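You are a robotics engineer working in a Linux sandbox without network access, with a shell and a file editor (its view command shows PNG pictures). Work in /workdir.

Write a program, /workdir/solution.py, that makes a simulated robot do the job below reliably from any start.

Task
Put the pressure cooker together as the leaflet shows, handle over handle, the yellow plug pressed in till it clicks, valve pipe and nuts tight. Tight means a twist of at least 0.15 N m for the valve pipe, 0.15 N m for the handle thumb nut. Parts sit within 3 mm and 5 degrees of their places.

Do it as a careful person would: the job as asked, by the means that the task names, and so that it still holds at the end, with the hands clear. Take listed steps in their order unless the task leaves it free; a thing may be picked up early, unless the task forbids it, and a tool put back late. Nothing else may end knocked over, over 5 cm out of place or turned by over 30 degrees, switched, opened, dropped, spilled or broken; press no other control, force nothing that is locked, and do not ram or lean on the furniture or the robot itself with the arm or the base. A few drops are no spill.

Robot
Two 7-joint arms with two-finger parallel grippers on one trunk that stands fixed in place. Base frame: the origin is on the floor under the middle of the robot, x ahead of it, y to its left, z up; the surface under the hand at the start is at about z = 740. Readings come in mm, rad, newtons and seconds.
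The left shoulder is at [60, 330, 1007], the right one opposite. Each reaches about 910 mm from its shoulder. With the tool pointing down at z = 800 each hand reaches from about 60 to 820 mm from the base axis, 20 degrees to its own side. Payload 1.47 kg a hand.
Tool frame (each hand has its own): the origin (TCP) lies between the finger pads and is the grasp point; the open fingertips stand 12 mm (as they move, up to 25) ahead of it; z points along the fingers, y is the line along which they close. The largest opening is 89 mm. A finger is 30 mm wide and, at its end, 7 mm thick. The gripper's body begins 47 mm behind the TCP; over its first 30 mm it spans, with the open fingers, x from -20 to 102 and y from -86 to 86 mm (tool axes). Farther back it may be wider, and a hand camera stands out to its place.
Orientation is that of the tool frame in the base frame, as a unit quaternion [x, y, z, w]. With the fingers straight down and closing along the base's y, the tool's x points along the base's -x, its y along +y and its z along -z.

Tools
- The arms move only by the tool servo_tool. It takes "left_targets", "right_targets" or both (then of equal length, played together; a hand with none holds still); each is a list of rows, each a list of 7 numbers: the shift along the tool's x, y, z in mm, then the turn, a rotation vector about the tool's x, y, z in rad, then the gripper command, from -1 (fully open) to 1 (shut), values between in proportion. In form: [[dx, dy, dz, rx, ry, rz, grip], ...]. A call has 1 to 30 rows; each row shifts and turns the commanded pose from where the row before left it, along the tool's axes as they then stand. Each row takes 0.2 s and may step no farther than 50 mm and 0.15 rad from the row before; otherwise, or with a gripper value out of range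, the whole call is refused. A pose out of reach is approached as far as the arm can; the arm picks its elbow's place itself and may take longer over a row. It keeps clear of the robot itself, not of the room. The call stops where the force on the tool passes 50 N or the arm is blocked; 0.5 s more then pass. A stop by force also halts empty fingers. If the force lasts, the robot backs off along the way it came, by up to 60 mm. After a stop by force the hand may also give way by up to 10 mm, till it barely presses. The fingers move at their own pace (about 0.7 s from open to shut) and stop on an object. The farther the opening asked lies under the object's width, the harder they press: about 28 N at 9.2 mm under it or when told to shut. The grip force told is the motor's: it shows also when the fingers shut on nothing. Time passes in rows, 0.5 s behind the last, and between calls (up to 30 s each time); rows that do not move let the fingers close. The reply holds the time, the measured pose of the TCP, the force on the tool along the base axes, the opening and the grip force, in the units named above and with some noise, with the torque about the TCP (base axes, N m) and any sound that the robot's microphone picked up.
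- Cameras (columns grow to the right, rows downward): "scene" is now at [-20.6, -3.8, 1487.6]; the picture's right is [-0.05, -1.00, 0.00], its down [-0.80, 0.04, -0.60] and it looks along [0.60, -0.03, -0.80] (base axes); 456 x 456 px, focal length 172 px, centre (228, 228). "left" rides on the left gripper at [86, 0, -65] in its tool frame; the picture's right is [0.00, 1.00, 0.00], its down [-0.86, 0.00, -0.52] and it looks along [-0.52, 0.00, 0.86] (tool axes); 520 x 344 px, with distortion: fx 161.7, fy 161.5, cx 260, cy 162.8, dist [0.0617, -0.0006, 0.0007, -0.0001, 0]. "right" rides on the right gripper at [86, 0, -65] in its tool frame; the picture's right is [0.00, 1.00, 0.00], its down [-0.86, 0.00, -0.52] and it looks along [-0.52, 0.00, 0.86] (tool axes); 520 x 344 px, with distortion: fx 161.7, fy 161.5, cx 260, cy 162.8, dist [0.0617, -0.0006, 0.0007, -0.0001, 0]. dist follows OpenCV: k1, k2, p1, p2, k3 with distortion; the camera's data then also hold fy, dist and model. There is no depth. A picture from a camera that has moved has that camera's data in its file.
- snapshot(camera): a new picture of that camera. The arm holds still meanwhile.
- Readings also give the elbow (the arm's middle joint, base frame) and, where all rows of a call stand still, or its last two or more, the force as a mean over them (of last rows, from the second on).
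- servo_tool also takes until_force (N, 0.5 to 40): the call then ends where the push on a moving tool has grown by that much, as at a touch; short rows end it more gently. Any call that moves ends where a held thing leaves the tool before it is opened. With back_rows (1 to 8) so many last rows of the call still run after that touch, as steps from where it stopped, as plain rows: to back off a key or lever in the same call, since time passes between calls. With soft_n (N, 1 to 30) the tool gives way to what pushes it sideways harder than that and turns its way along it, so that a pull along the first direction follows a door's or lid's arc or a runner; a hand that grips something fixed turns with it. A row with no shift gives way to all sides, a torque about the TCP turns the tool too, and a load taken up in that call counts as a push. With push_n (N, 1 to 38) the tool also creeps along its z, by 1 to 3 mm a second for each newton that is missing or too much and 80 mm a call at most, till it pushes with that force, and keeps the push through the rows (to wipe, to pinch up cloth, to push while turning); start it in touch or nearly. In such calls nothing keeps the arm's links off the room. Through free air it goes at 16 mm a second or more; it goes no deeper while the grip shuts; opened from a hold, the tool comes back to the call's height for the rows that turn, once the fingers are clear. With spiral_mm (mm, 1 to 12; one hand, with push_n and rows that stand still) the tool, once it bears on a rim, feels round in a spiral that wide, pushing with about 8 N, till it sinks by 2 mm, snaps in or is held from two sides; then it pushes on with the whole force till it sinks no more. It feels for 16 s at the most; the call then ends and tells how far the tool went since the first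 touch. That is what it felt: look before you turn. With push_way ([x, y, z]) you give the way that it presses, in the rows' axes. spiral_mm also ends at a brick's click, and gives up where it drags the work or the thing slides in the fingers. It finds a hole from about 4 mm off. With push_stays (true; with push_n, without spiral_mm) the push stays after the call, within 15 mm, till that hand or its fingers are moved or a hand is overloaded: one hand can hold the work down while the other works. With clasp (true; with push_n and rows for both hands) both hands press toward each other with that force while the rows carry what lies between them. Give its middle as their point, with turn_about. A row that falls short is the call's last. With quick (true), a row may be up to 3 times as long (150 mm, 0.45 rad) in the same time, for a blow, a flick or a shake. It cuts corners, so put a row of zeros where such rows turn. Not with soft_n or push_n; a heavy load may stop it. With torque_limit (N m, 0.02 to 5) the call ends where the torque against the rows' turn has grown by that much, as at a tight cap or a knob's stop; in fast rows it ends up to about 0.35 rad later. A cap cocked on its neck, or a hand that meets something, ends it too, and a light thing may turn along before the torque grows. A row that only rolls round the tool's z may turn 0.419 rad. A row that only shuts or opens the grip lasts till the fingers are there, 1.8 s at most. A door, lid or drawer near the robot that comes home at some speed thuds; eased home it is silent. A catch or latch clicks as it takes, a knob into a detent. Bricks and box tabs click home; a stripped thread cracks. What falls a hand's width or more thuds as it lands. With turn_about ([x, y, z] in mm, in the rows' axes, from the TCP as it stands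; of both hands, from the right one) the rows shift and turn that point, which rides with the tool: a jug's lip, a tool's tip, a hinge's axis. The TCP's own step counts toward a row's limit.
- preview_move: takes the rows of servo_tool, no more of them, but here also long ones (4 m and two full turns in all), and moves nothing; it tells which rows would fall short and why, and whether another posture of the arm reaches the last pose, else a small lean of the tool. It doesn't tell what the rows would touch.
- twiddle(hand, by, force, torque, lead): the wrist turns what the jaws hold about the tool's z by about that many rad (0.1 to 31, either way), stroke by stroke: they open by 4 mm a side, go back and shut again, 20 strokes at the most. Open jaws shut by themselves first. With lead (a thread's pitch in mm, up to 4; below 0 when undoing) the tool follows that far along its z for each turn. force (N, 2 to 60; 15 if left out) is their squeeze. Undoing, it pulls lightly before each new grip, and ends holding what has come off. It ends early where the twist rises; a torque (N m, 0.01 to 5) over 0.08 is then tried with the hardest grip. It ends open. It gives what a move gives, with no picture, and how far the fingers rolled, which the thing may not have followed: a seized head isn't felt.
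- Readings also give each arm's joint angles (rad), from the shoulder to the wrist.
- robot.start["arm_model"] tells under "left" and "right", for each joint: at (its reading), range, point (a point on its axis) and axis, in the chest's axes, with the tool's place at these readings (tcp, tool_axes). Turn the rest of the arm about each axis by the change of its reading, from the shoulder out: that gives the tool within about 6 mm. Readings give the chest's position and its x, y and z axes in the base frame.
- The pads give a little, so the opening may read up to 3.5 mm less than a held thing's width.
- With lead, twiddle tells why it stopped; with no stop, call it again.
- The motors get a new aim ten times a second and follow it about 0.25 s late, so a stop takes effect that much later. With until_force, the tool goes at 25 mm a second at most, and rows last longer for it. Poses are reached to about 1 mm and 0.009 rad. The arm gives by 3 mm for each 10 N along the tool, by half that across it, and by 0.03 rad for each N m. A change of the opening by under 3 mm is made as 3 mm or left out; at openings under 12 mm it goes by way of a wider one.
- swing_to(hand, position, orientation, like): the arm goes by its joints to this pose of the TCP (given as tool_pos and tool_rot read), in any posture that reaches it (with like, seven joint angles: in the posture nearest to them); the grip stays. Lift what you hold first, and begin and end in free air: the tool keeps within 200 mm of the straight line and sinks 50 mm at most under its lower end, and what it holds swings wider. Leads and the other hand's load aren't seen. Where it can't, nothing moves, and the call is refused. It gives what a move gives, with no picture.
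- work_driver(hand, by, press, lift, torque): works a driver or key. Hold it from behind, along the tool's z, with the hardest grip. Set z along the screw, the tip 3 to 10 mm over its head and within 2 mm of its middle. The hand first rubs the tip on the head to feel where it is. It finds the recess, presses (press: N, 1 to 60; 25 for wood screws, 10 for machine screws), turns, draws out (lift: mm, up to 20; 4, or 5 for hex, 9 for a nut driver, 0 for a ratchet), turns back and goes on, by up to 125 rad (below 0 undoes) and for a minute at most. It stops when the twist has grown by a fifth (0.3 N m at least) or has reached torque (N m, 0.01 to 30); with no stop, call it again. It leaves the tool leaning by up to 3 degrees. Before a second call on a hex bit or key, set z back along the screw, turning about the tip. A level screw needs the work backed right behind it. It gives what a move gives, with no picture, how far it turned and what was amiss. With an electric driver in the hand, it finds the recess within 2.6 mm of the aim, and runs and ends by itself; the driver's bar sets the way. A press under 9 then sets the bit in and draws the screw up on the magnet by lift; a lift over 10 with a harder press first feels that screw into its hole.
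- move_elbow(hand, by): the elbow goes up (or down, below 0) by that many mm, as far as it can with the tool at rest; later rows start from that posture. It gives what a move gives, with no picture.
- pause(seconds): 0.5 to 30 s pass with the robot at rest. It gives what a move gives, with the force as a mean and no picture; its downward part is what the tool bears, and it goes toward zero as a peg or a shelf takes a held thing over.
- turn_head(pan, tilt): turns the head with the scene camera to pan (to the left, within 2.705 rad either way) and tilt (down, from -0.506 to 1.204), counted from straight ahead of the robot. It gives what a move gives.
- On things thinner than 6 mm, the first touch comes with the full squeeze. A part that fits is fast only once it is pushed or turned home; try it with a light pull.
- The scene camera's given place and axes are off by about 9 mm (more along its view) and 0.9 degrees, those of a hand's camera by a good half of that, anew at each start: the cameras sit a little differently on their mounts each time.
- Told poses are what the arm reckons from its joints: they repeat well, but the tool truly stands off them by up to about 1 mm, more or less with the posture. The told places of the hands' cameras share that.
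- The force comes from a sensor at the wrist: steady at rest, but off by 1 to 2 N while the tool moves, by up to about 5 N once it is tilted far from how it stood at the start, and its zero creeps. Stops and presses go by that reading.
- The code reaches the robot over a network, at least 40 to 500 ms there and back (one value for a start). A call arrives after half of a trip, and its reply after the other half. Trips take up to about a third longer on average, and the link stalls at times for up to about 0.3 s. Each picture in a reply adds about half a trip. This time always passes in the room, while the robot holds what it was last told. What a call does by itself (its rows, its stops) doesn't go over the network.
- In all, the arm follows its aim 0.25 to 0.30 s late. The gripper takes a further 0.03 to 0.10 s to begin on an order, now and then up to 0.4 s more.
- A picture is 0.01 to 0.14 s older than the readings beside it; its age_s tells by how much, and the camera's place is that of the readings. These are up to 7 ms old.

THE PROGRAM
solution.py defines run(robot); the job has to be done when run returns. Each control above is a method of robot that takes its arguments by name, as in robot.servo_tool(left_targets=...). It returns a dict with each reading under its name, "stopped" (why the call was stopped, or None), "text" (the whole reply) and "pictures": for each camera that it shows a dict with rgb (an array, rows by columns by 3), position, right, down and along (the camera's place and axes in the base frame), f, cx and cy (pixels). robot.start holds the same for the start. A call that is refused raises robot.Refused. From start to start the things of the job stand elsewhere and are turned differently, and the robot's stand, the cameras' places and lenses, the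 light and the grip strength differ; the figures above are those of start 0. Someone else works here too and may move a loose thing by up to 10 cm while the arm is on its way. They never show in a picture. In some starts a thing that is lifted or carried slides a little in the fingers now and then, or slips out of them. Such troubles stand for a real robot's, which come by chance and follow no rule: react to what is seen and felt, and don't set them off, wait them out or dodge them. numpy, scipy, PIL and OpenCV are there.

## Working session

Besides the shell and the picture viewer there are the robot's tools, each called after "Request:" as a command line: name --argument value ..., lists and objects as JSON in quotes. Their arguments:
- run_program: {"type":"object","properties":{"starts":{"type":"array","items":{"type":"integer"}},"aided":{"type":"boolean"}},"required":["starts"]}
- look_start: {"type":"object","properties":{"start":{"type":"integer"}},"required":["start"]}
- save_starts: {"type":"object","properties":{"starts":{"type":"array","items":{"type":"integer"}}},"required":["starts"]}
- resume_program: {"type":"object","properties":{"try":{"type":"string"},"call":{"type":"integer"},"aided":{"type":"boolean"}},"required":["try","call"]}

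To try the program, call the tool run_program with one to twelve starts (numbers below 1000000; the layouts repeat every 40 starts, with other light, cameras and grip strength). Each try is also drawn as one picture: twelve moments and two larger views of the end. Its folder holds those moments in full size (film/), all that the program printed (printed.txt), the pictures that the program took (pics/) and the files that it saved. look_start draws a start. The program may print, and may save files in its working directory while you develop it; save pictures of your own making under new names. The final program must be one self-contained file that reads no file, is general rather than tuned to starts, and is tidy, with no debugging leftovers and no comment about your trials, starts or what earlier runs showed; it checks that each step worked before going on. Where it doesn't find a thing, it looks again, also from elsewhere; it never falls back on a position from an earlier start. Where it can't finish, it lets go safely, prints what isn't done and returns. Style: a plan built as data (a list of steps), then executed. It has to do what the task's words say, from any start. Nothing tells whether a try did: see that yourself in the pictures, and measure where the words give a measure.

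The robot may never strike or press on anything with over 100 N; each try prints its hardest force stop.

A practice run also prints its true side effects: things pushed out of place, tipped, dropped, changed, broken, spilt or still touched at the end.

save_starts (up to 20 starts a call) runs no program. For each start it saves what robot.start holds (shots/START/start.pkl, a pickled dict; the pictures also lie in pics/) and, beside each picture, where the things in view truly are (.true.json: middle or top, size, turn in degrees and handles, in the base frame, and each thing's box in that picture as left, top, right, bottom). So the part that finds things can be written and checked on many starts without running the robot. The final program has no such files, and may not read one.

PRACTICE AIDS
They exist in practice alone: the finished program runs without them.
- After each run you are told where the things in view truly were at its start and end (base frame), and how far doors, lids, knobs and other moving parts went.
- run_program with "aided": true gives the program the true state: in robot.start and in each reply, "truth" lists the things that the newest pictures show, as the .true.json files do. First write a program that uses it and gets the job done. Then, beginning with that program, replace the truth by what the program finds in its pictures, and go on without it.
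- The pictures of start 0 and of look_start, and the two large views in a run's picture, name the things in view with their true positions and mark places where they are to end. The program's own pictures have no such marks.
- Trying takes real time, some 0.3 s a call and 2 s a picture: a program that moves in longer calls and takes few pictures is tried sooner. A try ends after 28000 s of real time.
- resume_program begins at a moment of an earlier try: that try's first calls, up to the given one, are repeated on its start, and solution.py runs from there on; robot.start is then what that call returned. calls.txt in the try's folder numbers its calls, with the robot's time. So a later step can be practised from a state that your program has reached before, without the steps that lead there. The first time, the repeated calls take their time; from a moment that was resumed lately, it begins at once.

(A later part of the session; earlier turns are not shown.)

```bash
cd /workdir && ls && wc -l src/*.py && cat build.sh lg.sh && cat src/a_head.py src/b_solids.py
```

```text
__pycache__
build.sh
dev.py
lg.sh
lib0.py
mont.py
pics
runs
shots
solution.py
src
start0
tmp
truthlib.py
vis0.py
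   86 src/a_head.py
  224 src/b_solids.py
  164 src/c_view.py
   70 src/d_ring.py
  102 src/dbg.py
  154 src/e_find.py
  161 src/m_arm.py
  249 src/n_bench.py
  219 src/o_hands.py
  307 src/p_steps.py
   51 src/z_plan.py
 1787 total
#!/bin/bash
# usage: build.sh [test file]
cd /workdir; cat src/[a-z]_*.py > solution.py; if [ -n "$1" ]; then cat src/dbg.py "$1" >> solution.py; fi; python3 -m py_compile solution.py
#!/bin/bash
# lg.sh run start from to [grep -v pattern]
sed -n "/$3/,/$4/p" /workdir/runs/$(printf %03d $1)_start$2/log.txt | grep -v "${5:-^$}" | sed -e 's/stopped in row \([0-9]*\) ([a-z]* hand): the \([a-z]*\).*\(HEARD.*\)/S\1 \2 \3/; s/stopped in row \([0-9]*\) ([a-z]* hand): the \([a-z]*\).*/S\1 \2/; s/  */ /g; s/, /,/g; s/{}//; s/until_force/uf/; s/torque_limit/tl/;'"s/'//g" | cut -c1-${W:-170}
"""Assemble the pressure cooker as its leaflet shows.

Lengths are in mm, forces in N, angles in rad unless a name says otherwise.
"""
from collections import namedtuple
from dataclasses import dataclass, field
from functools import lru_cache
from itertools import product

import cv2
import numpy as np
from scipy.optimize import least_squares
from scipy.spatial.transform import Rotation

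# ---------------------------------------------------------------- geometry

X, Y, Z = np.eye(3)
rad = np.radians
norm = np.linalg.norm


def vec(*values):
    return np.array(values, float)


def unit(v):
    return v / np.maximum(norm(v, axis=-1, keepdims=True), 1e-9)


def turn(rotvec):
    return Rotation.from_rotvec(rotvec).as_matrix()


def rotvec(matrix):
    return Rotation.from_matrix(matrix).as_rotvec()


def wrap(angle):
    return (angle + np.pi) % (2 * np.pi) - np.pi


def heading(v):
    return float(np.arctan2(v[1], v[0]))


def toward(angle):
    return vec(np.cos(angle), np.sin(angle), 0)


class Pose:
    """A rigid placement: origin p and axes R."""

    def __init__(self, p=(0, 0, 0), R=np.eye(3)):
        self.p, self.R = np.array(p, float), np.array(R, float)

    def __matmul__(self, other):
        if isinstance(other, Pose):
            return Pose(self.p + self.R @ other.p, self.R @ other.R)
        return self.p + np.asarray(other, float) @ self.R.T

    def inverse(self):
        return Pose(-self.R.T @ self.p, self.R.T)

    def shifted(self, by):
        return Pose(self.p + by, self.R)

    def nudged(self, by):
        """The pose moved by a shift and a rotation vector in its own axes."""
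        return self @ Pose(by[:3], turn(by[3:]))

    @property
    def yaw(self):
        return heading(self.R[:, 0])

    @property
    def tilt(self):
        return float(np.arccos(np.clip(self.R[2, 2], -1, 1)))


def upright(p, yaw=0.0):
    return Pose(p, turn(Z * yaw))


def degrees(first, last, step):
    return rad(np.arange(first, last + step / 2, step))


# ---------------------------------------------------------------- solids

SKIN = 0.1


def slab(start, way, low, high):
    """The stretch of start + t * way, for t from 0 to 1, that lies between low and high."""
    way = np.where(np.abs(way) < 1e-9, 1e-9, way)
    a, b = (low + SKIN - start) / way, (high - SKIN - start) / way
    return np.maximum(np.minimum(a, b), 0), np.minimum(np.maximum(a, b), 1)


def segment(a, b):
    """Points along a straight edge, and their tangents."""
    count = int(np.clip(norm(b - a) / 1.6, 1, 24))
    share = (np.arange(count)[:, None] + 0.5) / count
    return a + share * (b - a), np.tile(unit(b - a), (count, 1))


def circle(centre, radius):
    """Points round a level circle, and their tangents."""
    a = np.linspace(0, 2 * np.pi, int(np.clip(4 * radius, 20, 120)), endpoint=False)
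    out = np.stack([np.cos(a), np.sin(a), 0 * a], 1)
    return centre + radius * out, np.cross(Z, out)


def distance(excess):
    """The signed distance to a solid, from how far points lie beyond each of its bounds."""
    return norm(np.maximum(excess, 0), axis=-1) + np.minimum(excess.max(-1), 0)


class Tube(namedtuple("Tube", "inner outer low high x", defaults=(0.0,))):
    """An upright tube or rod, with its axis at (x, 0)."""

    def hides(self, pts, eye):
        way = eye - pts
        t0, t1 = slab(pts[..., 2], way[..., 2], self.low, self.high)
        start, way = pts[..., :2] - (self.x, 0), way[..., :2]
        nearest = np.clip(-(start * way).sum(-1) / ((way * way).sum(-1) + 1e-9), t0, t1)
        r0, r1, least = (norm(start + way * t[..., None], axis=-1) for t in (t0, t1, nearest))
        return (t0 < t1) & (least < self.outer - SKIN) & (np.maximum(r0, r1) > self.inner + SKIN)

    def gap(self, pts):
        r = norm(pts[:, :2] - (self.x, 0), axis=1)
        return distance(np.stack([np.maximum(r - self.outer, self.inner - r if self.inner else -self.outer),
                                  np.maximum(self.low - pts[:, 2], pts[:, 2] - self.high)], 1))

    def moved(self, x, z):
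        return Tube(self.inner, self.outer, self.low + z, self.high + z, self.x + x)

    def edges(self, eye):
        """Its circles, and its sides as seen from eye."""
        axis = X * self.x
        found = [circle(axis + Z * z, r) for r in (self.inner, self.outer) if r for z in (self.low, self.high)]
        gap = norm((eye - axis)[:2])
        if gap > 1.2 * self.outer:
            for side in (-1, 1):
                foot = axis + self.outer * toward(heading(eye - axis) + side * np.arccos(self.outer / gap))
                found.append(segment(foot + Z * self.low, foot + Z * self.high))
        return found


class Box(namedtuple("Box", "x0 x1 y0 y1 low high")):
    def hides(self, pts, eye):
        t0, t1 = slab(pts, eye - pts, np.array(self[::2]), np.array(self[1::2]))
        return t0.max(-1) < t1.min(-1)

    def gap(self, pts):
        return distance(np.maximum(np.array(self[::2]) - pts, pts - np.array(self[1::2])))

    def moved(self, x, z):
        return Box(*(np.array(self) + (x, x, 0, 0, z, z)))

    def edges(self, eye):
        xs, ys, zs = self[:2], self[2:4], self[4:]
        return ([segment(vec(xs[0], y, z), vec(xs[1], y, z)) for y in ys for z in zs]
                + [segment(vec(x, ys[0], z), vec(x, ys[1], z)) for x in xs for z in zs]
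                + [segment(vec(x, y, zs[0]), vec(x, y, zs[1])) for x in xs for y in ys])


def hidden(solids, pose, pts, eye):
    """Which of the points the solids at pose hide from eye."""
    back = pose.inverse()
    pts, eye = back @ pts, back @ eye
    return np.any([solid.hides(pts, eye) for solid in solids], 0)


@lru_cache(maxsize=256)
def wireframe(solids):
    return np.concatenate([pts for solid in solids for pts, _ in solid.edges(vec(1000, 0, 0))])


def separation(solids, pose, others, other_pose, far=40.0):
    """The distance between two groups of solids, up to far; below zero where they overlap."""
    least, there = far, pose.inverse() @ other_pose
    for these, those, placed in ((solids, others, there), (others, solids, there.inverse())):
        pts, bounds = placed @ wireframe(those), wireframe(these)
        pts = pts[((pts > bounds.min(0) - far) & (pts < bounds.max(0) + far)).all(1)]
        if len(pts):
            least = min(least, *(solid.gap(pts).min() for solid in these))
    return float(least)


# ---------------------------------------------------------------- the robot's hand

FULL_OPENING = 88.8
FINGER = 15.0  # half a finger's width
CAMERA_AXES = turn([-0.4260, -0.4259, 1.5285])
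CAMERAS = {"left": Pose((86.1, 0.7, -65.5), CAMERA_AXES), "right": Pose((87.0, -0.85, -65.7), CAMERA_AXES)}
CAMERA_AND_WRIST = (Box(25, 102, -25, 25, -110, -47), Box(-45, 50, -55, 55, -260, -105))


def tip_length(opening):
    """How far the fingertips stand ahead of the TCP at this opening."""
    return float(np.interp(opening, [0, 11, 22, 36, 53, 71, 89], [24.5, 25.0, 24.9, 24.2, 22.1, 18.1, 12.0]))


def hand_solids(opening, margin=0.0):
    """Boxes round the fingers and the gripper's body, in the tool frame."""
    half, tip, wide = round(opening) / 2, tip_length(round(opening)), FINGER + margin
    boxes = [Box(-22, 30, -86, 86, -105, -47 + margin)]
    for side in (-1, 1):
        boxes += [Box(-wide, wide, *sorted((side * (half + 0.5), side * (half + 8 + margin))), -50, tip),
                  Box(-wide - 3, wide + 5, *sorted((side * (half + 2), side * (half + 45))), -50, tip - 33)]
    return tuple(boxes)


# ---------------------------------------------------------------- the things
# Each has its origin under its middle. Pot, lid and handle have theirs on the
# cooker's axis, with x along the handles.

TABLE = 740.0
TRAY_FLOOR, TRAY_RIM, STAND = 4.0, 12.0, 8.0
FLANGE, LIP, LID_SEAT = 117.0, 123.0, 113.3
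BOSS_TOP, STEM_TOP = 35.6, 47.0
SOCKET_X, SOCKET_TOP = -50.0, 29.3
BRACKET_TOP, STUD_TOP, STUDS_X = 17.0, 42.0, (94.0, 136.0)
TAB_TOP = 12.0
WASHER_STAND = vec(75, 35, 0)


def yellow(rgb, table):
    r, g, b = np.moveaxis(rgb, -1, 0)
    glint = (g > 1.25 * table[1]) & (g - b > 2 * np.abs(r - g) + 26)
    return glint | (g - b > 0.33 * (g + b) + 4)


def blue(rgb, table):
    return rgb[..., 2] - rgb[..., 0] > 0.14 * (rgb[..., 2] + rgb[..., 0]) + 8


def black(rgb, table):
    red, _, blue_share = np.moveaxis(rgb / table, -1, 0)
    return (red < 0.52) & (blue_share > red * np.interp(red, (0.3, 0.42), (0.8, 1.06))) & (blue_share < 0.95) & ~blue(rgb, table)


@dataclass(frozen=True, eq=False)
class Kind:
    """A kind of thing. The solids in the slice telling have this tint.

    Small round parts are held with the fingertips at the height hold.
    """
    name: str
    solids: tuple
    tint: object = None
    hold: float = 0.0
    telling: slice = field(default_factory=lambda: slice(None))

    @property
    def body(self):
        """The thickest of its solids."""
        return max(self.solids, key=lambda solid: solid.outer)

    @property
    def width(self):
        return 2 * self.body.outer

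    @property
    def height(self):
        return max(solid.high for solid in self.solids)


def tray_rims(half):
    return (Box(-150, 150, -half, 3 - half, TRAY_FLOOR, TRAY_RIM), Box(-150, 150, half - 3, half, TRAY_FLOOR, TRAY_RIM),
            Box(-165, -162, -100, 100, TRAY_FLOOR, TRAY_RIM), Box(162, 165, -100, 100, TRAY_FLOOR, TRAY_RIM))


TRAYS = Kind("tray of the gasket", tray_rims(115)), Kind("tray of the lid", tray_rims(120))
RESTS = Kind("rests", (Box(66, 84, 26, 44, 0, TRAY_FLOOR + STAND),
                       *(Box(x - 10, x + 10, y - 10, y + 10, 0, 20) for x in (-13, 113) for y in (-63, 63))))
POT = Kind("pot", (Tube(80, 83.3, 0, LIP), Tube(83.3, 94.3, FLANGE - 3, FLANGE),
                   Box(83, 150, -12, 12, 98, 111), Box(150, 234, -13.7, 13.7, 98, 129.5)), black, telling=slice(3, 4))
GASKET = Kind("gasket", (Tube(85.7, 93.4, 0, 8),))
LID = Kind("lid", (Tube(0, 99.2, 0, 13.5), Tube(0, 96.5, 13.5, 16.5), Tube(0, 14, 22, BOSS_TOP),
                   Tube(0, 3.9, BOSS_TOP, STEM_TOP - 1), Tube(5.6, 8.6, 20, SOCKET_TOP, SOCKET_X),
                   Box(80.3, 145.9, -13, 13, 14.5, BRACKET_TOP),
                   *(Tube(0, 2.8, BRACKET_TOP, STUD_TOP - 0.5, x) for x in STUDS_X)))
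HANDLE = Kind("handle", (Box(82.3, 150, -13.8, 13.8, 0, TAB_TOP), Box(150, 234, -13, 13, 0, 17),
                         *(Tube(3.55, 3.6, TAB_TOP - 0.01, TAB_TOP, x) for x in STUDS_X)), black, telling=slice(1))
PLUG = Kind("plug", (Tube(0, 4.7, 0, 8), Tube(0, 7.9, 8, 19.5)), yellow, 10.0)
WASHER = Kind("washer", (Tube(4.3, 10.9, 0, 3),), blue, -0.5)
PIPE = Kind("valve pipe", (Tube(0, 10.9, 0, 13.7), Tube(0, 3.3, 13.7, 29.3)), yellow, 4.0)
WEIGHT = Kind("weight", (Tube(0, 13.9, 0, 16), Tube(0, 13.8, 16, 24.5)), black, 10.0, slice(1, None))
NUT = Kind("nut", (Tube(0, 6.8, 0, 5), Tube(3, 10.5, 5, 16)), black, 8.0)
SMALL = (PLUG, WASHER, PIPE, WEIGHT, NUT)


@dataclass(eq=False)
class Thing:
    """A thing at a pose, with the solids of what has been mounted on it."""
    kind: Kind
    pose: Pose
    mounted: tuple = ()
    inspected: bool = False

    @property
    def solids(self):
        return self.kind.solids + self.mounted

    @property
    def middle(self):
        pts = wireframe(self.kind.solids)
        return self.pose @ ((pts.min(0) + pts.max(0)) / 2)
```

```bash
cd /workdir && cat src/c_view.py src/d_ring.py src/e_find.py
```

```text
# ---------------------------------------------------------------- pictures

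def sample(image, uv, how=cv2.INTER_LINEAR):
    """The image's values at the pixel places uv, of any shape; zero outside."""
    flat = np.nan_to_num(uv, nan=-99).astype(np.float32).reshape(-1, 2)
    count = len(flat)
    flat = np.concatenate([flat, np.zeros((-count % 1024, 2), np.float32)]).reshape(-1, 1024, 2)
    got = cv2.remap(image, flat, None, how)
    return got.reshape(-1, *image.shape[2:])[:count].reshape(*uv.shape[:-1], *image.shape[2:])


class View:
    """One picture with its camera. mount corrects the told pose of the camera."""

    def __init__(self, picture, mount=np.zeros(6), side=None, opening=FULL_OPENING):
        axes = np.stack([picture[key] for key in ("right", "down", "along")], 1)
        self.told = Pose(picture["position"], Rotation.from_matrix(axes).as_matrix())
        self.camera = self.told.nudged(mount)
        self.focal = vec(picture["f"], picture.get("fy", picture["f"]))
        self.centre = vec(picture["cx"], picture["cy"]) - 0.5
        self.dist = picture.get("dist", np.zeros(5))
        self.rgb = picture["rgb"].astype(np.float32)
        self.grounds, self.masks = {}, {}
        self.tool = self.told @ CAMERAS[side].inverse() if side else None
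        self.covers = [(hand_solids(opening, 2.0), self.tool)] if side else []

    def shows(self, pts, covers=()):
        """Which points lie in the picture, with neither the hand nor one of the covers before them."""
        uv = np.nan_to_num(self.project(pts), nan=-1)
        seen = ((uv > 3) & (uv < np.array(self.rgb.shape[1::-1]) - 4)).all(-1)
        for solids, pose in (*self.covers, *covers):
            seen &= ~hidden(solids, pose, pts, self.camera.p)
        return seen

    def project(self, pts, camera=None):
        local = (camera or self.camera).inverse() @ pts
        depth = np.where(local[..., 2] > 5, local[..., 2], np.nan)
        x, y = local[..., 0] / depth, local[..., 1] / depth
        k1, k2, p1, p2, k3 = self.dist
        r2 = np.minimum(x * x + y * y, 8)
        k = 1 + r2 * (k1 + r2 * (k2 + r2 * k3))
        bent = np.stack([x * k + 2 * p1 * x * y + p2 * (r2 + 2 * x * x),
                         y * k + 2 * p2 * x * y + p1 * (r2 + 2 * y * y)], -1)
        return bent * self.focal + self.centre

    def outline(self, solids, pose, covers=()):
        """The edges of the solids at pose that show here: points and tangents in their own frame."""
        eye = pose.inverse() @ self.camera.p
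        pts, tangents = map(np.concatenate, zip(*[edge for solid in solids for edge in solid.edges(eye)]))
        seen = self.shows(pose @ pts, [(solids, pose), *covers])
        return pts[seen], tangents[seen]

    def normals(self, pose, pts, tangents, camera=None):
        uv = self.project(pose @ pts, camera)
        along = unit(self.project(pose @ (pts + 0.2 * tangents), camera) - uv)
        return uv, along[:, ::-1] * (1, -1)

    def snap(self, uv, normals, reach):
        """The clearest edge along each normal within reach pixels: its offset and its strength."""
        offsets = np.arange(-reach - 0.5, reach + 0.51, 0.25)
        across = uv[:, None] + normals[:, None] * offsets[:, None]
        side = normals[:, None, ::-1] * (0.7, -0.7)
        profile = sum(sample(self.rgb, across + k * side, cv2.INTER_CUBIC) for k in (-1, 0, 1)) / 3
        slope = norm(profile[:, 4:] - profile[:, :-4], axis=-1)
        offsets = offsets[2:-2]
        peaks = (slope[:, 1:-1] >= slope[:, :-2]) & (slope[:, 1:-1] > slope[:, 2:])
        merit = peaks * np.sqrt(slope[:, 1:-1]) * np.exp(-0.5 * (offsets[1:-1] / reach) ** 2)
        best, rows = merit.argmax(1) + 1, np.arange(len(uv))
        a, b, c = (slope[rows, best + k] for k in (-1, 0, 1))
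        fine = np.clip(0.5 * (a - c) / np.minimum(a - 2 * b + c, -1e-6), -0.5, 0.5)
        return offsets[best] + 0.25 * fine, b * peaks.any(1)

    def rays(self, uv):
        """Unit rays through the pixel places, in the camera's axes."""
        bent = (uv - self.centre) / self.focal
        flat = cv2.undistortPointsIter(bent.reshape(-1, 1, 2).astype(float), np.eye(3), np.asarray(self.dist, float), None, None,
                                       (cv2.TERM_CRITERIA_COUNT, 30, 0)).reshape(-1, 2)
        return unit(np.c_[flat, np.ones(len(flat))])

    def on_level(self, uv, z):
        """Where the rays through the pixel places meet the height z."""
        rays = self.rays(uv) @ self.camera.R.T
        return self.camera.p + rays * ((z - self.camera.p[2]) / np.minimum(rays[:, 2:], -1e-3))

    def ground(self, z):
        """For each pixel, where its ray meets the height z."""
        if z not in self.grounds:
            shape = self.rgb.shape
            self.grounds[z] = self.on_level(np.indices(shape[:2])[::-1].reshape(2, -1).T, z).reshape(shape)
        return self.grounds[z]

    def clarity(self, uv, normals):
        """From 0 to 1: how clearly an edge with this normal runs through each pixel place."""
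        if not hasattr(self, "tensor"):
            smooth = cv2.GaussianBlur(self.rgb, (0, 0), 0.7)
            gx, gy = (cv2.Sobel(smooth, -1, *axis, scale=1 / 8) for axis in ((1, 0), (0, 1)))
            self.tensor = np.stack([(gx * gx).sum(2), (gx * gy).sum(2), (gy * gy).sum(2)], -1)
        xx, xy, yy = np.moveaxis(sample(self.tensor, uv), -1, 0)
        nx, ny = normals[..., 0], normals[..., 1]
        across = np.maximum(xx * nx * nx + 2 * xy * nx * ny + yy * ny * ny, 0)
        slope = np.maximum(np.sqrt(across) - 1.2 * np.sqrt(np.maximum(xx + yy - across, 0)), 0)
        return slope / (slope + 12)


def search(view, solids, poses, span, step, covers=(), count=400):
    """Of the poses, each shifted level by up to span, the one whose edges show best; and how well."""
    ticks = np.arange(-span, span + step / 2, step)
    shifts = np.stack([*np.meshgrid(ticks, ticks), np.zeros((len(ticks),) * 2)], -1).reshape(-1, 3)
    best = (0.0, poses[0])
    for pose in poses:
        pts, tangents = view.outline(solids, pose, covers)
        if len(pts) >= 10:
            weight = len(pts) / (len(pts) + 0.08 * len(wireframe(solids)))
            pts, tangents = (values[::1 + len(values) // count] for values in (pts, tangents))
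            normals = view.normals(pose, pts, tangents)[1]
            scores = weight * view.clarity(view.project((pose @ pts) + shifts[:, None]), normals).mean(1)
            if scores.max() > best[0]:
                best = (float(scores.max()), pose.shifted(shifts[scores.argmax()]))
    return best[::-1]


LEVEL = vec(5, 5, 0, 0, 0, 0)
LEVEL_TURNED = vec(5, 5, 0, 0, 0, 0.2)
LOOSE = vec(5, 5, 3, 0.05, 0.05, 0.2)


def fit(views, solids, pose, freedom, reaches=(2.5, 1.8, 1.3), covers=(), axes=np.eye(3), pivot=np.zeros(3)):
    """Move the solids onto their edges in the views.

    freedom is how far they may shift along and turn about the axes, round pivot.
    Returns the pose and the share of the edge points that found an edge.
    """
    free, start, amounts, share = freedom > 0, pose, np.zeros(np.count_nonzero(freedom)), 0.0
    frame = Pose(start @ pivot, axes)

    def placed(values):
        change = np.zeros(6)
        change[free] = values * freedom[free]
        return frame.nudged(change) @ frame.inverse() @ start

    for reach in reaches:
        matches = []
        for view in views:
            pts, tangents = view.outline(solids, pose, covers)
            if len(pts):
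                uv, normals = view.normals(pose, pts, tangents)
                offsets, strength = view.snap(uv, normals, reach)
                matches.append((view, pts, uv + normals * offsets[:, None], normals, strength))
        if sum(len(match[1]) for match in matches) < 10:
            return pose, 0.0
        strength = np.concatenate([match[4] for match in matches])

        def gaps(values):
            at = placed(values)
            return np.nan_to_num(np.concatenate([((view.project(at @ pts) - goal) * normals).sum(1)
                                                 for view, pts, goal, normals, _ in matches]))

        amounts = least_squares(lambda values: np.r_[gaps(values) * strength / (strength + 15), 0.3 * values],
                                amounts, loss="cauchy", f_scale=reach / 5, diff_step=1e-4, max_nfev=15).x
        pose = placed(amounts)
        share = float(np.mean((np.abs(gaps(amounts)) < 0.8) & (strength > 6)))
    return pose, share


# ---------------------------------------------------------------- the gasket as a gauge

def redness(rgb):
    r, g, b = np.moveaxis(rgb, -1, 0)
    return (r - g - np.maximum(g - b, 0)) / (r + 12)


def ring_rim(view, guess):
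    """Rays, in the camera's axes, through the outer rim of the red ring that lies near guess."""
    red = (redness(cv2.GaussianBlur(view.rgb, (0, 0), 0.7)) > 0.2).astype(np.uint8)
    contours = [c[::2, 0] for c in cv2.findContours(red, cv2.RETR_LIST, cv2.CHAIN_APPROX_NONE)[0] if len(c) > 40]
    if not contours:
        return np.zeros((0, 3))
    uv = np.concatenate(contours).astype(float)
    soft = cv2.GaussianBlur(red.astype(np.float32), (0, 0), 1.2)
    normals = -unit(np.stack([sample(cv2.Sobel(soft, -1, *axis), uv) for axis in ((1, 0), (0, 1))], 1))
    offsets, strength = view.snap(uv + 0.7 * normals, normals, 1.5)
    uv += (offsets[:, None] + 0.7) * normals
    here, beyond = (view.on_level(uv + k * normals, guess[2] + 6) for k in (0, 1))
    radial = (here - guess) * (1, 1, 0)
    good = ((np.abs(norm(radial, axis=1) - 93) < 22) & ((unit(beyond - here) * unit(radial)).sum(1) > 0.3)
            & (strength > 8) & view.shows(here) & view.shows(here + 6 * unit(radial)))
    return view.rays(uv[good])


def rim_gaps(camera, rays, ring):
    """By how many pixels each ray misses the outer rim of the gasket at pose ring."""
    corner, local = 2.0, ring.inverse() @ camera
    ways = rays @ local.R.T
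    sink = np.minimum(ways[:, 2:], -0.02)
    low, high = (norm((local.p + ways * (z - local.p[2]) / sink)[:, :2], axis=1) for z in (corner, 8 - corner))
    gap = (np.minimum(low, high) - (93.55 - corner)) / np.hypot(1, (high - low) / (8 - 2 * corner)) - corner
    return gap * 160 * sink[:, 0] / (4 - local.p[2])


def solve_mount(views, guess):
    """The camera's true seat on the hand, from views of the gasket lying near guess.

    Returns the correction, the gasket's place, and the worst view's misfit in pixels.
    """
    rims = [ring_rim(view, guess) for view in views]
    if min(map(len, rims)) < 30:
        return np.zeros(6), guess, np.inf
    scale = vec(5, 5, 5, 0.01, 0.01, 0.01, 50, 50, 0.2)

    def gaps(x):
        ring = Pose(vec(x[6], x[7], 0) + guess)
        return [rim_gaps(view.told.nudged(x[:6]), rim, ring) + x[8] for view, rim in zip(views, rims)]

    x = np.zeros(9)
    for width in (3, 0.3):
        x = least_squares(lambda x: np.concatenate([*gaps(x), 0.3 * x / scale]), x,
                          loss="cauchy", f_scale=width, x_scale=scale).x
    return x[:6], guess + vec(x[6], x[7], 0), max(float(np.median(np.abs(gap))) for gap in gaps(x))


def fit_ring(view, guess, tilting=False):
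    """The gasket's pose near the pose guess, and its misfit in pixels."""
    rim = ring_rim(view, guess.p)
    if len(rim) < 30:
        return guess, np.inf
    freedom = vec(20, 20, 10, 0.2, 0.2, 0) if tilting else vec(20, 20, 0, 0, 0, 0)
    x = np.zeros(6)
    for width in (3, 0.3):
        x = least_squares(lambda x: np.r_[rim_gaps(view.camera, rim, guess.nudged(x * freedom)), 0.2 * x], x,
                          loss="cauchy", f_scale=width).x
    pose = guess.nudged(x * freedom)
    return pose, float(np.median(np.abs(rim_gaps(view.camera, rim, pose))))



# ---------------------------------------------------------------- finding things in pictures

WORK_AREA = vec(340, -640), vec(930, 680)


def in_work_area(pts):
    return ((pts[..., :2] > WORK_AREA[0]) & (pts[..., :2] < WORK_AREA[1])).all(-1)


def tinted(view, tint):
    """Which pixels have this tint."""
    if tint not in view.masks:
        on_table = in_work_area(view.ground(TABLE + 8))
        view.masks[tint] = tint(cv2.GaussianBlur(view.rgb, (0, 0), 0.7), np.median(view.rgb[on_table | ~on_table.any()], 0))
    return view.masks[tint]


def coverage(view, kind, pose):
    """The share of the thing's silhouette at pose that has its tint."""
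    solids = kind.solids[kind.telling]
    uv = np.maximum(np.nan_to_num(view.project(pose @ wireframe(solids))), 0).astype(int)
    (left, top), (right, bottom) = uv.min(0), uv.max(0) + 2
    inside = hidden(solids, pose, view.ground(TABLE - 5)[top:bottom, left:right], view.camera.p)
    return float(tinted(view, kind.tint)[top:bottom, left:right][inside].sum() / max(inside.sum(), 40))


def blobs(view, tint, areas, covers=()):
    """The pixel places of each patch of this tint that shows whole and would cover such an area of the table."""
    ground = view.ground(TABLE + 8)
    on_table = in_work_area(ground)
    mask = cv2.morphologyEx(tinted(view, tint).astype(np.uint8), cv2.MORPH_CLOSE, np.ones((3, 3)))
    count, labels = cv2.connectedComponents(mask)
    footprint = np.abs(np.cross(*np.gradient(ground, axis=(0, 1)))[..., 2])
    sizes = np.bincount(labels.ravel(), footprint.ravel())
    patches = [labels == k for k in range(1, count) if areas[0] < sizes[k] < areas[1]]
    return [np.argwhere(patch)[:, ::-1] for patch in patches
            if on_table[patch].all() and view.shows(ground[patch], covers).mean() > 0.97]


def attitudes(kind):
    """The ways a small part can rest over the origin: standing, on its head, or on its side."""
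    ways = [Pose()]
    if kind.height > kind.body.outer:
        ways.append(Pose(Z * kind.height, turn(X * np.pi)))
        side = Pose((-kind.height / 2, 0, kind.body.outer), turn(Y * np.pi / 2))
        ways += [upright(np.zeros(3), yaw) @ side for yaw in degrees(0, 345, 15)]
    return ways


def match_shape(view, blob, floor, kind):
    """The attitude in which the part covers the blob best: how well, from 0 to 1, and its pose."""
    centre = view.on_level(blob.mean(0)[None], floor + kind.height / 2)[0]
    margin = int(2200 / (view.camera.p[2] - floor))
    low, high = blob.min(0) - margin, blob.max(0) + margin + 1
    seen = np.zeros(high - low, bool)
    seen[tuple((blob - low).T)] = True
    far = view.on_level(np.argwhere(seen | True) + low, floor - 1)
    seen, best = seen.ravel(), (0.0, None)
    for rank, attitude in enumerate(attitudes(kind)):
        pose = attitude.shifted((centre[0], centre[1], floor))
        drawn = hidden(kind.solids[kind.telling], pose, far, view.camera.p)
        if drawn.any():
            pose = pose.shifted(0.92 * (far[seen].mean(0) - far[drawn].mean(0)))
            drawn = hidden(kind.solids[kind.telling], pose, far, view.camera.p)
            overlap = (drawn & seen).sum() / (drawn | seen).sum() - 0.04 * (rank > 0) - 0.1 * (rank == 1)
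            best = max(best, (overlap, pose), key=lambda match: match[0])
    return best


def small_parts(view, floor_at, covers, within):
    """The small parts that lie within this distance of the camera's foot."""
    found = []
    for tint in (yellow, blue, black):
        for blob in blobs(view, tint, (110, 1500), covers):
            p = view.on_level(blob.mean(0)[None], TABLE + 12)[0]
            if norm((p - view.camera.p)[:2]) < within:
                overlap, pose, kind = max(((*match_shape(view, blob, floor_at(p), kind), kind)
                                           for kind in SMALL if kind.tint is tint), key=lambda match: match[0])
                if overlap > 0.55:
                    found.append(Thing(kind, pose))
    return found


def spot_gasket(view, z):
    """Where most red pixels lie on a circle of the gasket's size, and the share of it that they cover."""
    ground = view.ground(z + 6)
    red = ground[in_work_area(ground) & (redness(view.rgb) > 0.25)][:, :2]
    if len(red) < 50:
        return None, 0.0
    rim = circle(np.zeros(3), 89.5)[0][:, :2]
    centres = (red[::1 + len(red) // 400, None] + rim).reshape(-1, 2)
    votes, xs, ys = np.histogram2d(*centres.T, [np.arange(a, b, 4) for a, b in zip(*WORK_AREA)])
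    i, j = np.unravel_index(cv2.GaussianBlur(votes, (0, 0), 1).argmax(), votes.shape)
    centre = vec(xs[i] + 2, ys[j] + 2, z)
    return Pose(centre), float(np.mean(norm(rim[:, None] + centre[:2] - red, axis=-1).min(1) < 6))


def on_axis(solids):
    return tuple(solid for solid in solids if isinstance(solid, Tube) and not solid.x)


def spot_turn(view, thing, pose, covers=(), bias=0.0):
    """The pose turned about its axis so that what is off the thing's axis shows best, and how well it does.

    bias is the score by which another turn has to beat the present one.
    """
    boxes = tuple(solid for solid in thing.solids if isinstance(solid, Box))
    rods = [tuple(solid for solid in thing.solids if isinstance(solid, Tube) and side * solid.x > 0) for side in (-1, 1)]
    covers, turns = [(on_axis(thing.solids), pose), *covers], degrees(-180, 178, 2)
    poses = [pose @ upright(np.zeros(3), angle) for angle in turns]
    scores = np.mean([[search(view, group, [turned], 0, 1, covers)[1] for turned in poses]
                      for group in (boxes, *rods) if group], 0)
    if thing.kind.tint:
        scores *= [coverage(view, thing.kind, turned) for turned in poses]
    choice = np.argmax(scores + bias * (np.abs(turns) < 0.1))
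    return poses[choice], float(scores[choice])


def spot_round(view, kind, z, covers=()):
    """The pose of the pot or lid whose rim and handle show best, and how well."""
    rim = kind.solids[:2]
    places = [Pose((x, y, z)) for x in np.arange(480, 861, 95.0) for y in np.arange(-240, 561, 100.0)]
    pose, score = search(view, rim, places, 50, 3, covers, 60)
    return spot_turn(view, Thing(kind, pose), search(view, rim, [pose], 4, 1, covers)[0], covers)[0], score


def spot_handle(view, floor_at, covers=()):
    """The pose of the long black bar, with its holes where they show, and how well it fits."""
    best = (None, 0.0)
    for blob in blobs(view, black, (2500, 8000), covers):
        pts = view.on_level(blob.astype(float), floor_at(view.on_level(blob.mean(0)[None], TABLE + 12)[0]) + 12)
        along = np.linalg.svd(pts - pts.mean(0), full_matrices=False)[2][0]
        ends = np.percentile((pts - pts.mean(0)) @ along, (0.5, 99.5))
        middle = pts.mean(0) + along * ends.mean() - Z * 12
        ways = []
        for way in (along, -along):
            pose = search(view, HANDLE.solids, [upright(middle - 158 * way, heading(way))], 5, 1, covers)[0]
            pose, share = fit([view], HANDLE.solids, pose, LEVEL_TURNED, covers=covers, pivot=X * 158)
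            holes, plain = (sample(view.rgb, view.project(pose @ np.array([(x, 0, TAB_TOP - 1) for x in xs])))
                            for xs in (STUDS_X, (108, 122)))
            ways.append((norm(holes - plain, axis=1).sum(), pose, share))
        if abs(np.ptp(ends) - 152) < 25:
            best = max(best, max(ways, key=lambda way: way[0])[1:], key=lambda found: found[1])
    return best


def spot_tray(view, kind, near, span, covers):
    """The pose of the tray whose middle lies within span of near."""
    poses = [upright((near[0], near[1], TABLE), yaw) for yaw in degrees(-24, 24, 2)]
    pose = search(view, kind.solids, poses, span, min(4, span / 6), covers, 70)[0]
    return fit([view], kind.solids, pose, LEVEL_TURNED, covers=covers)[0]
```

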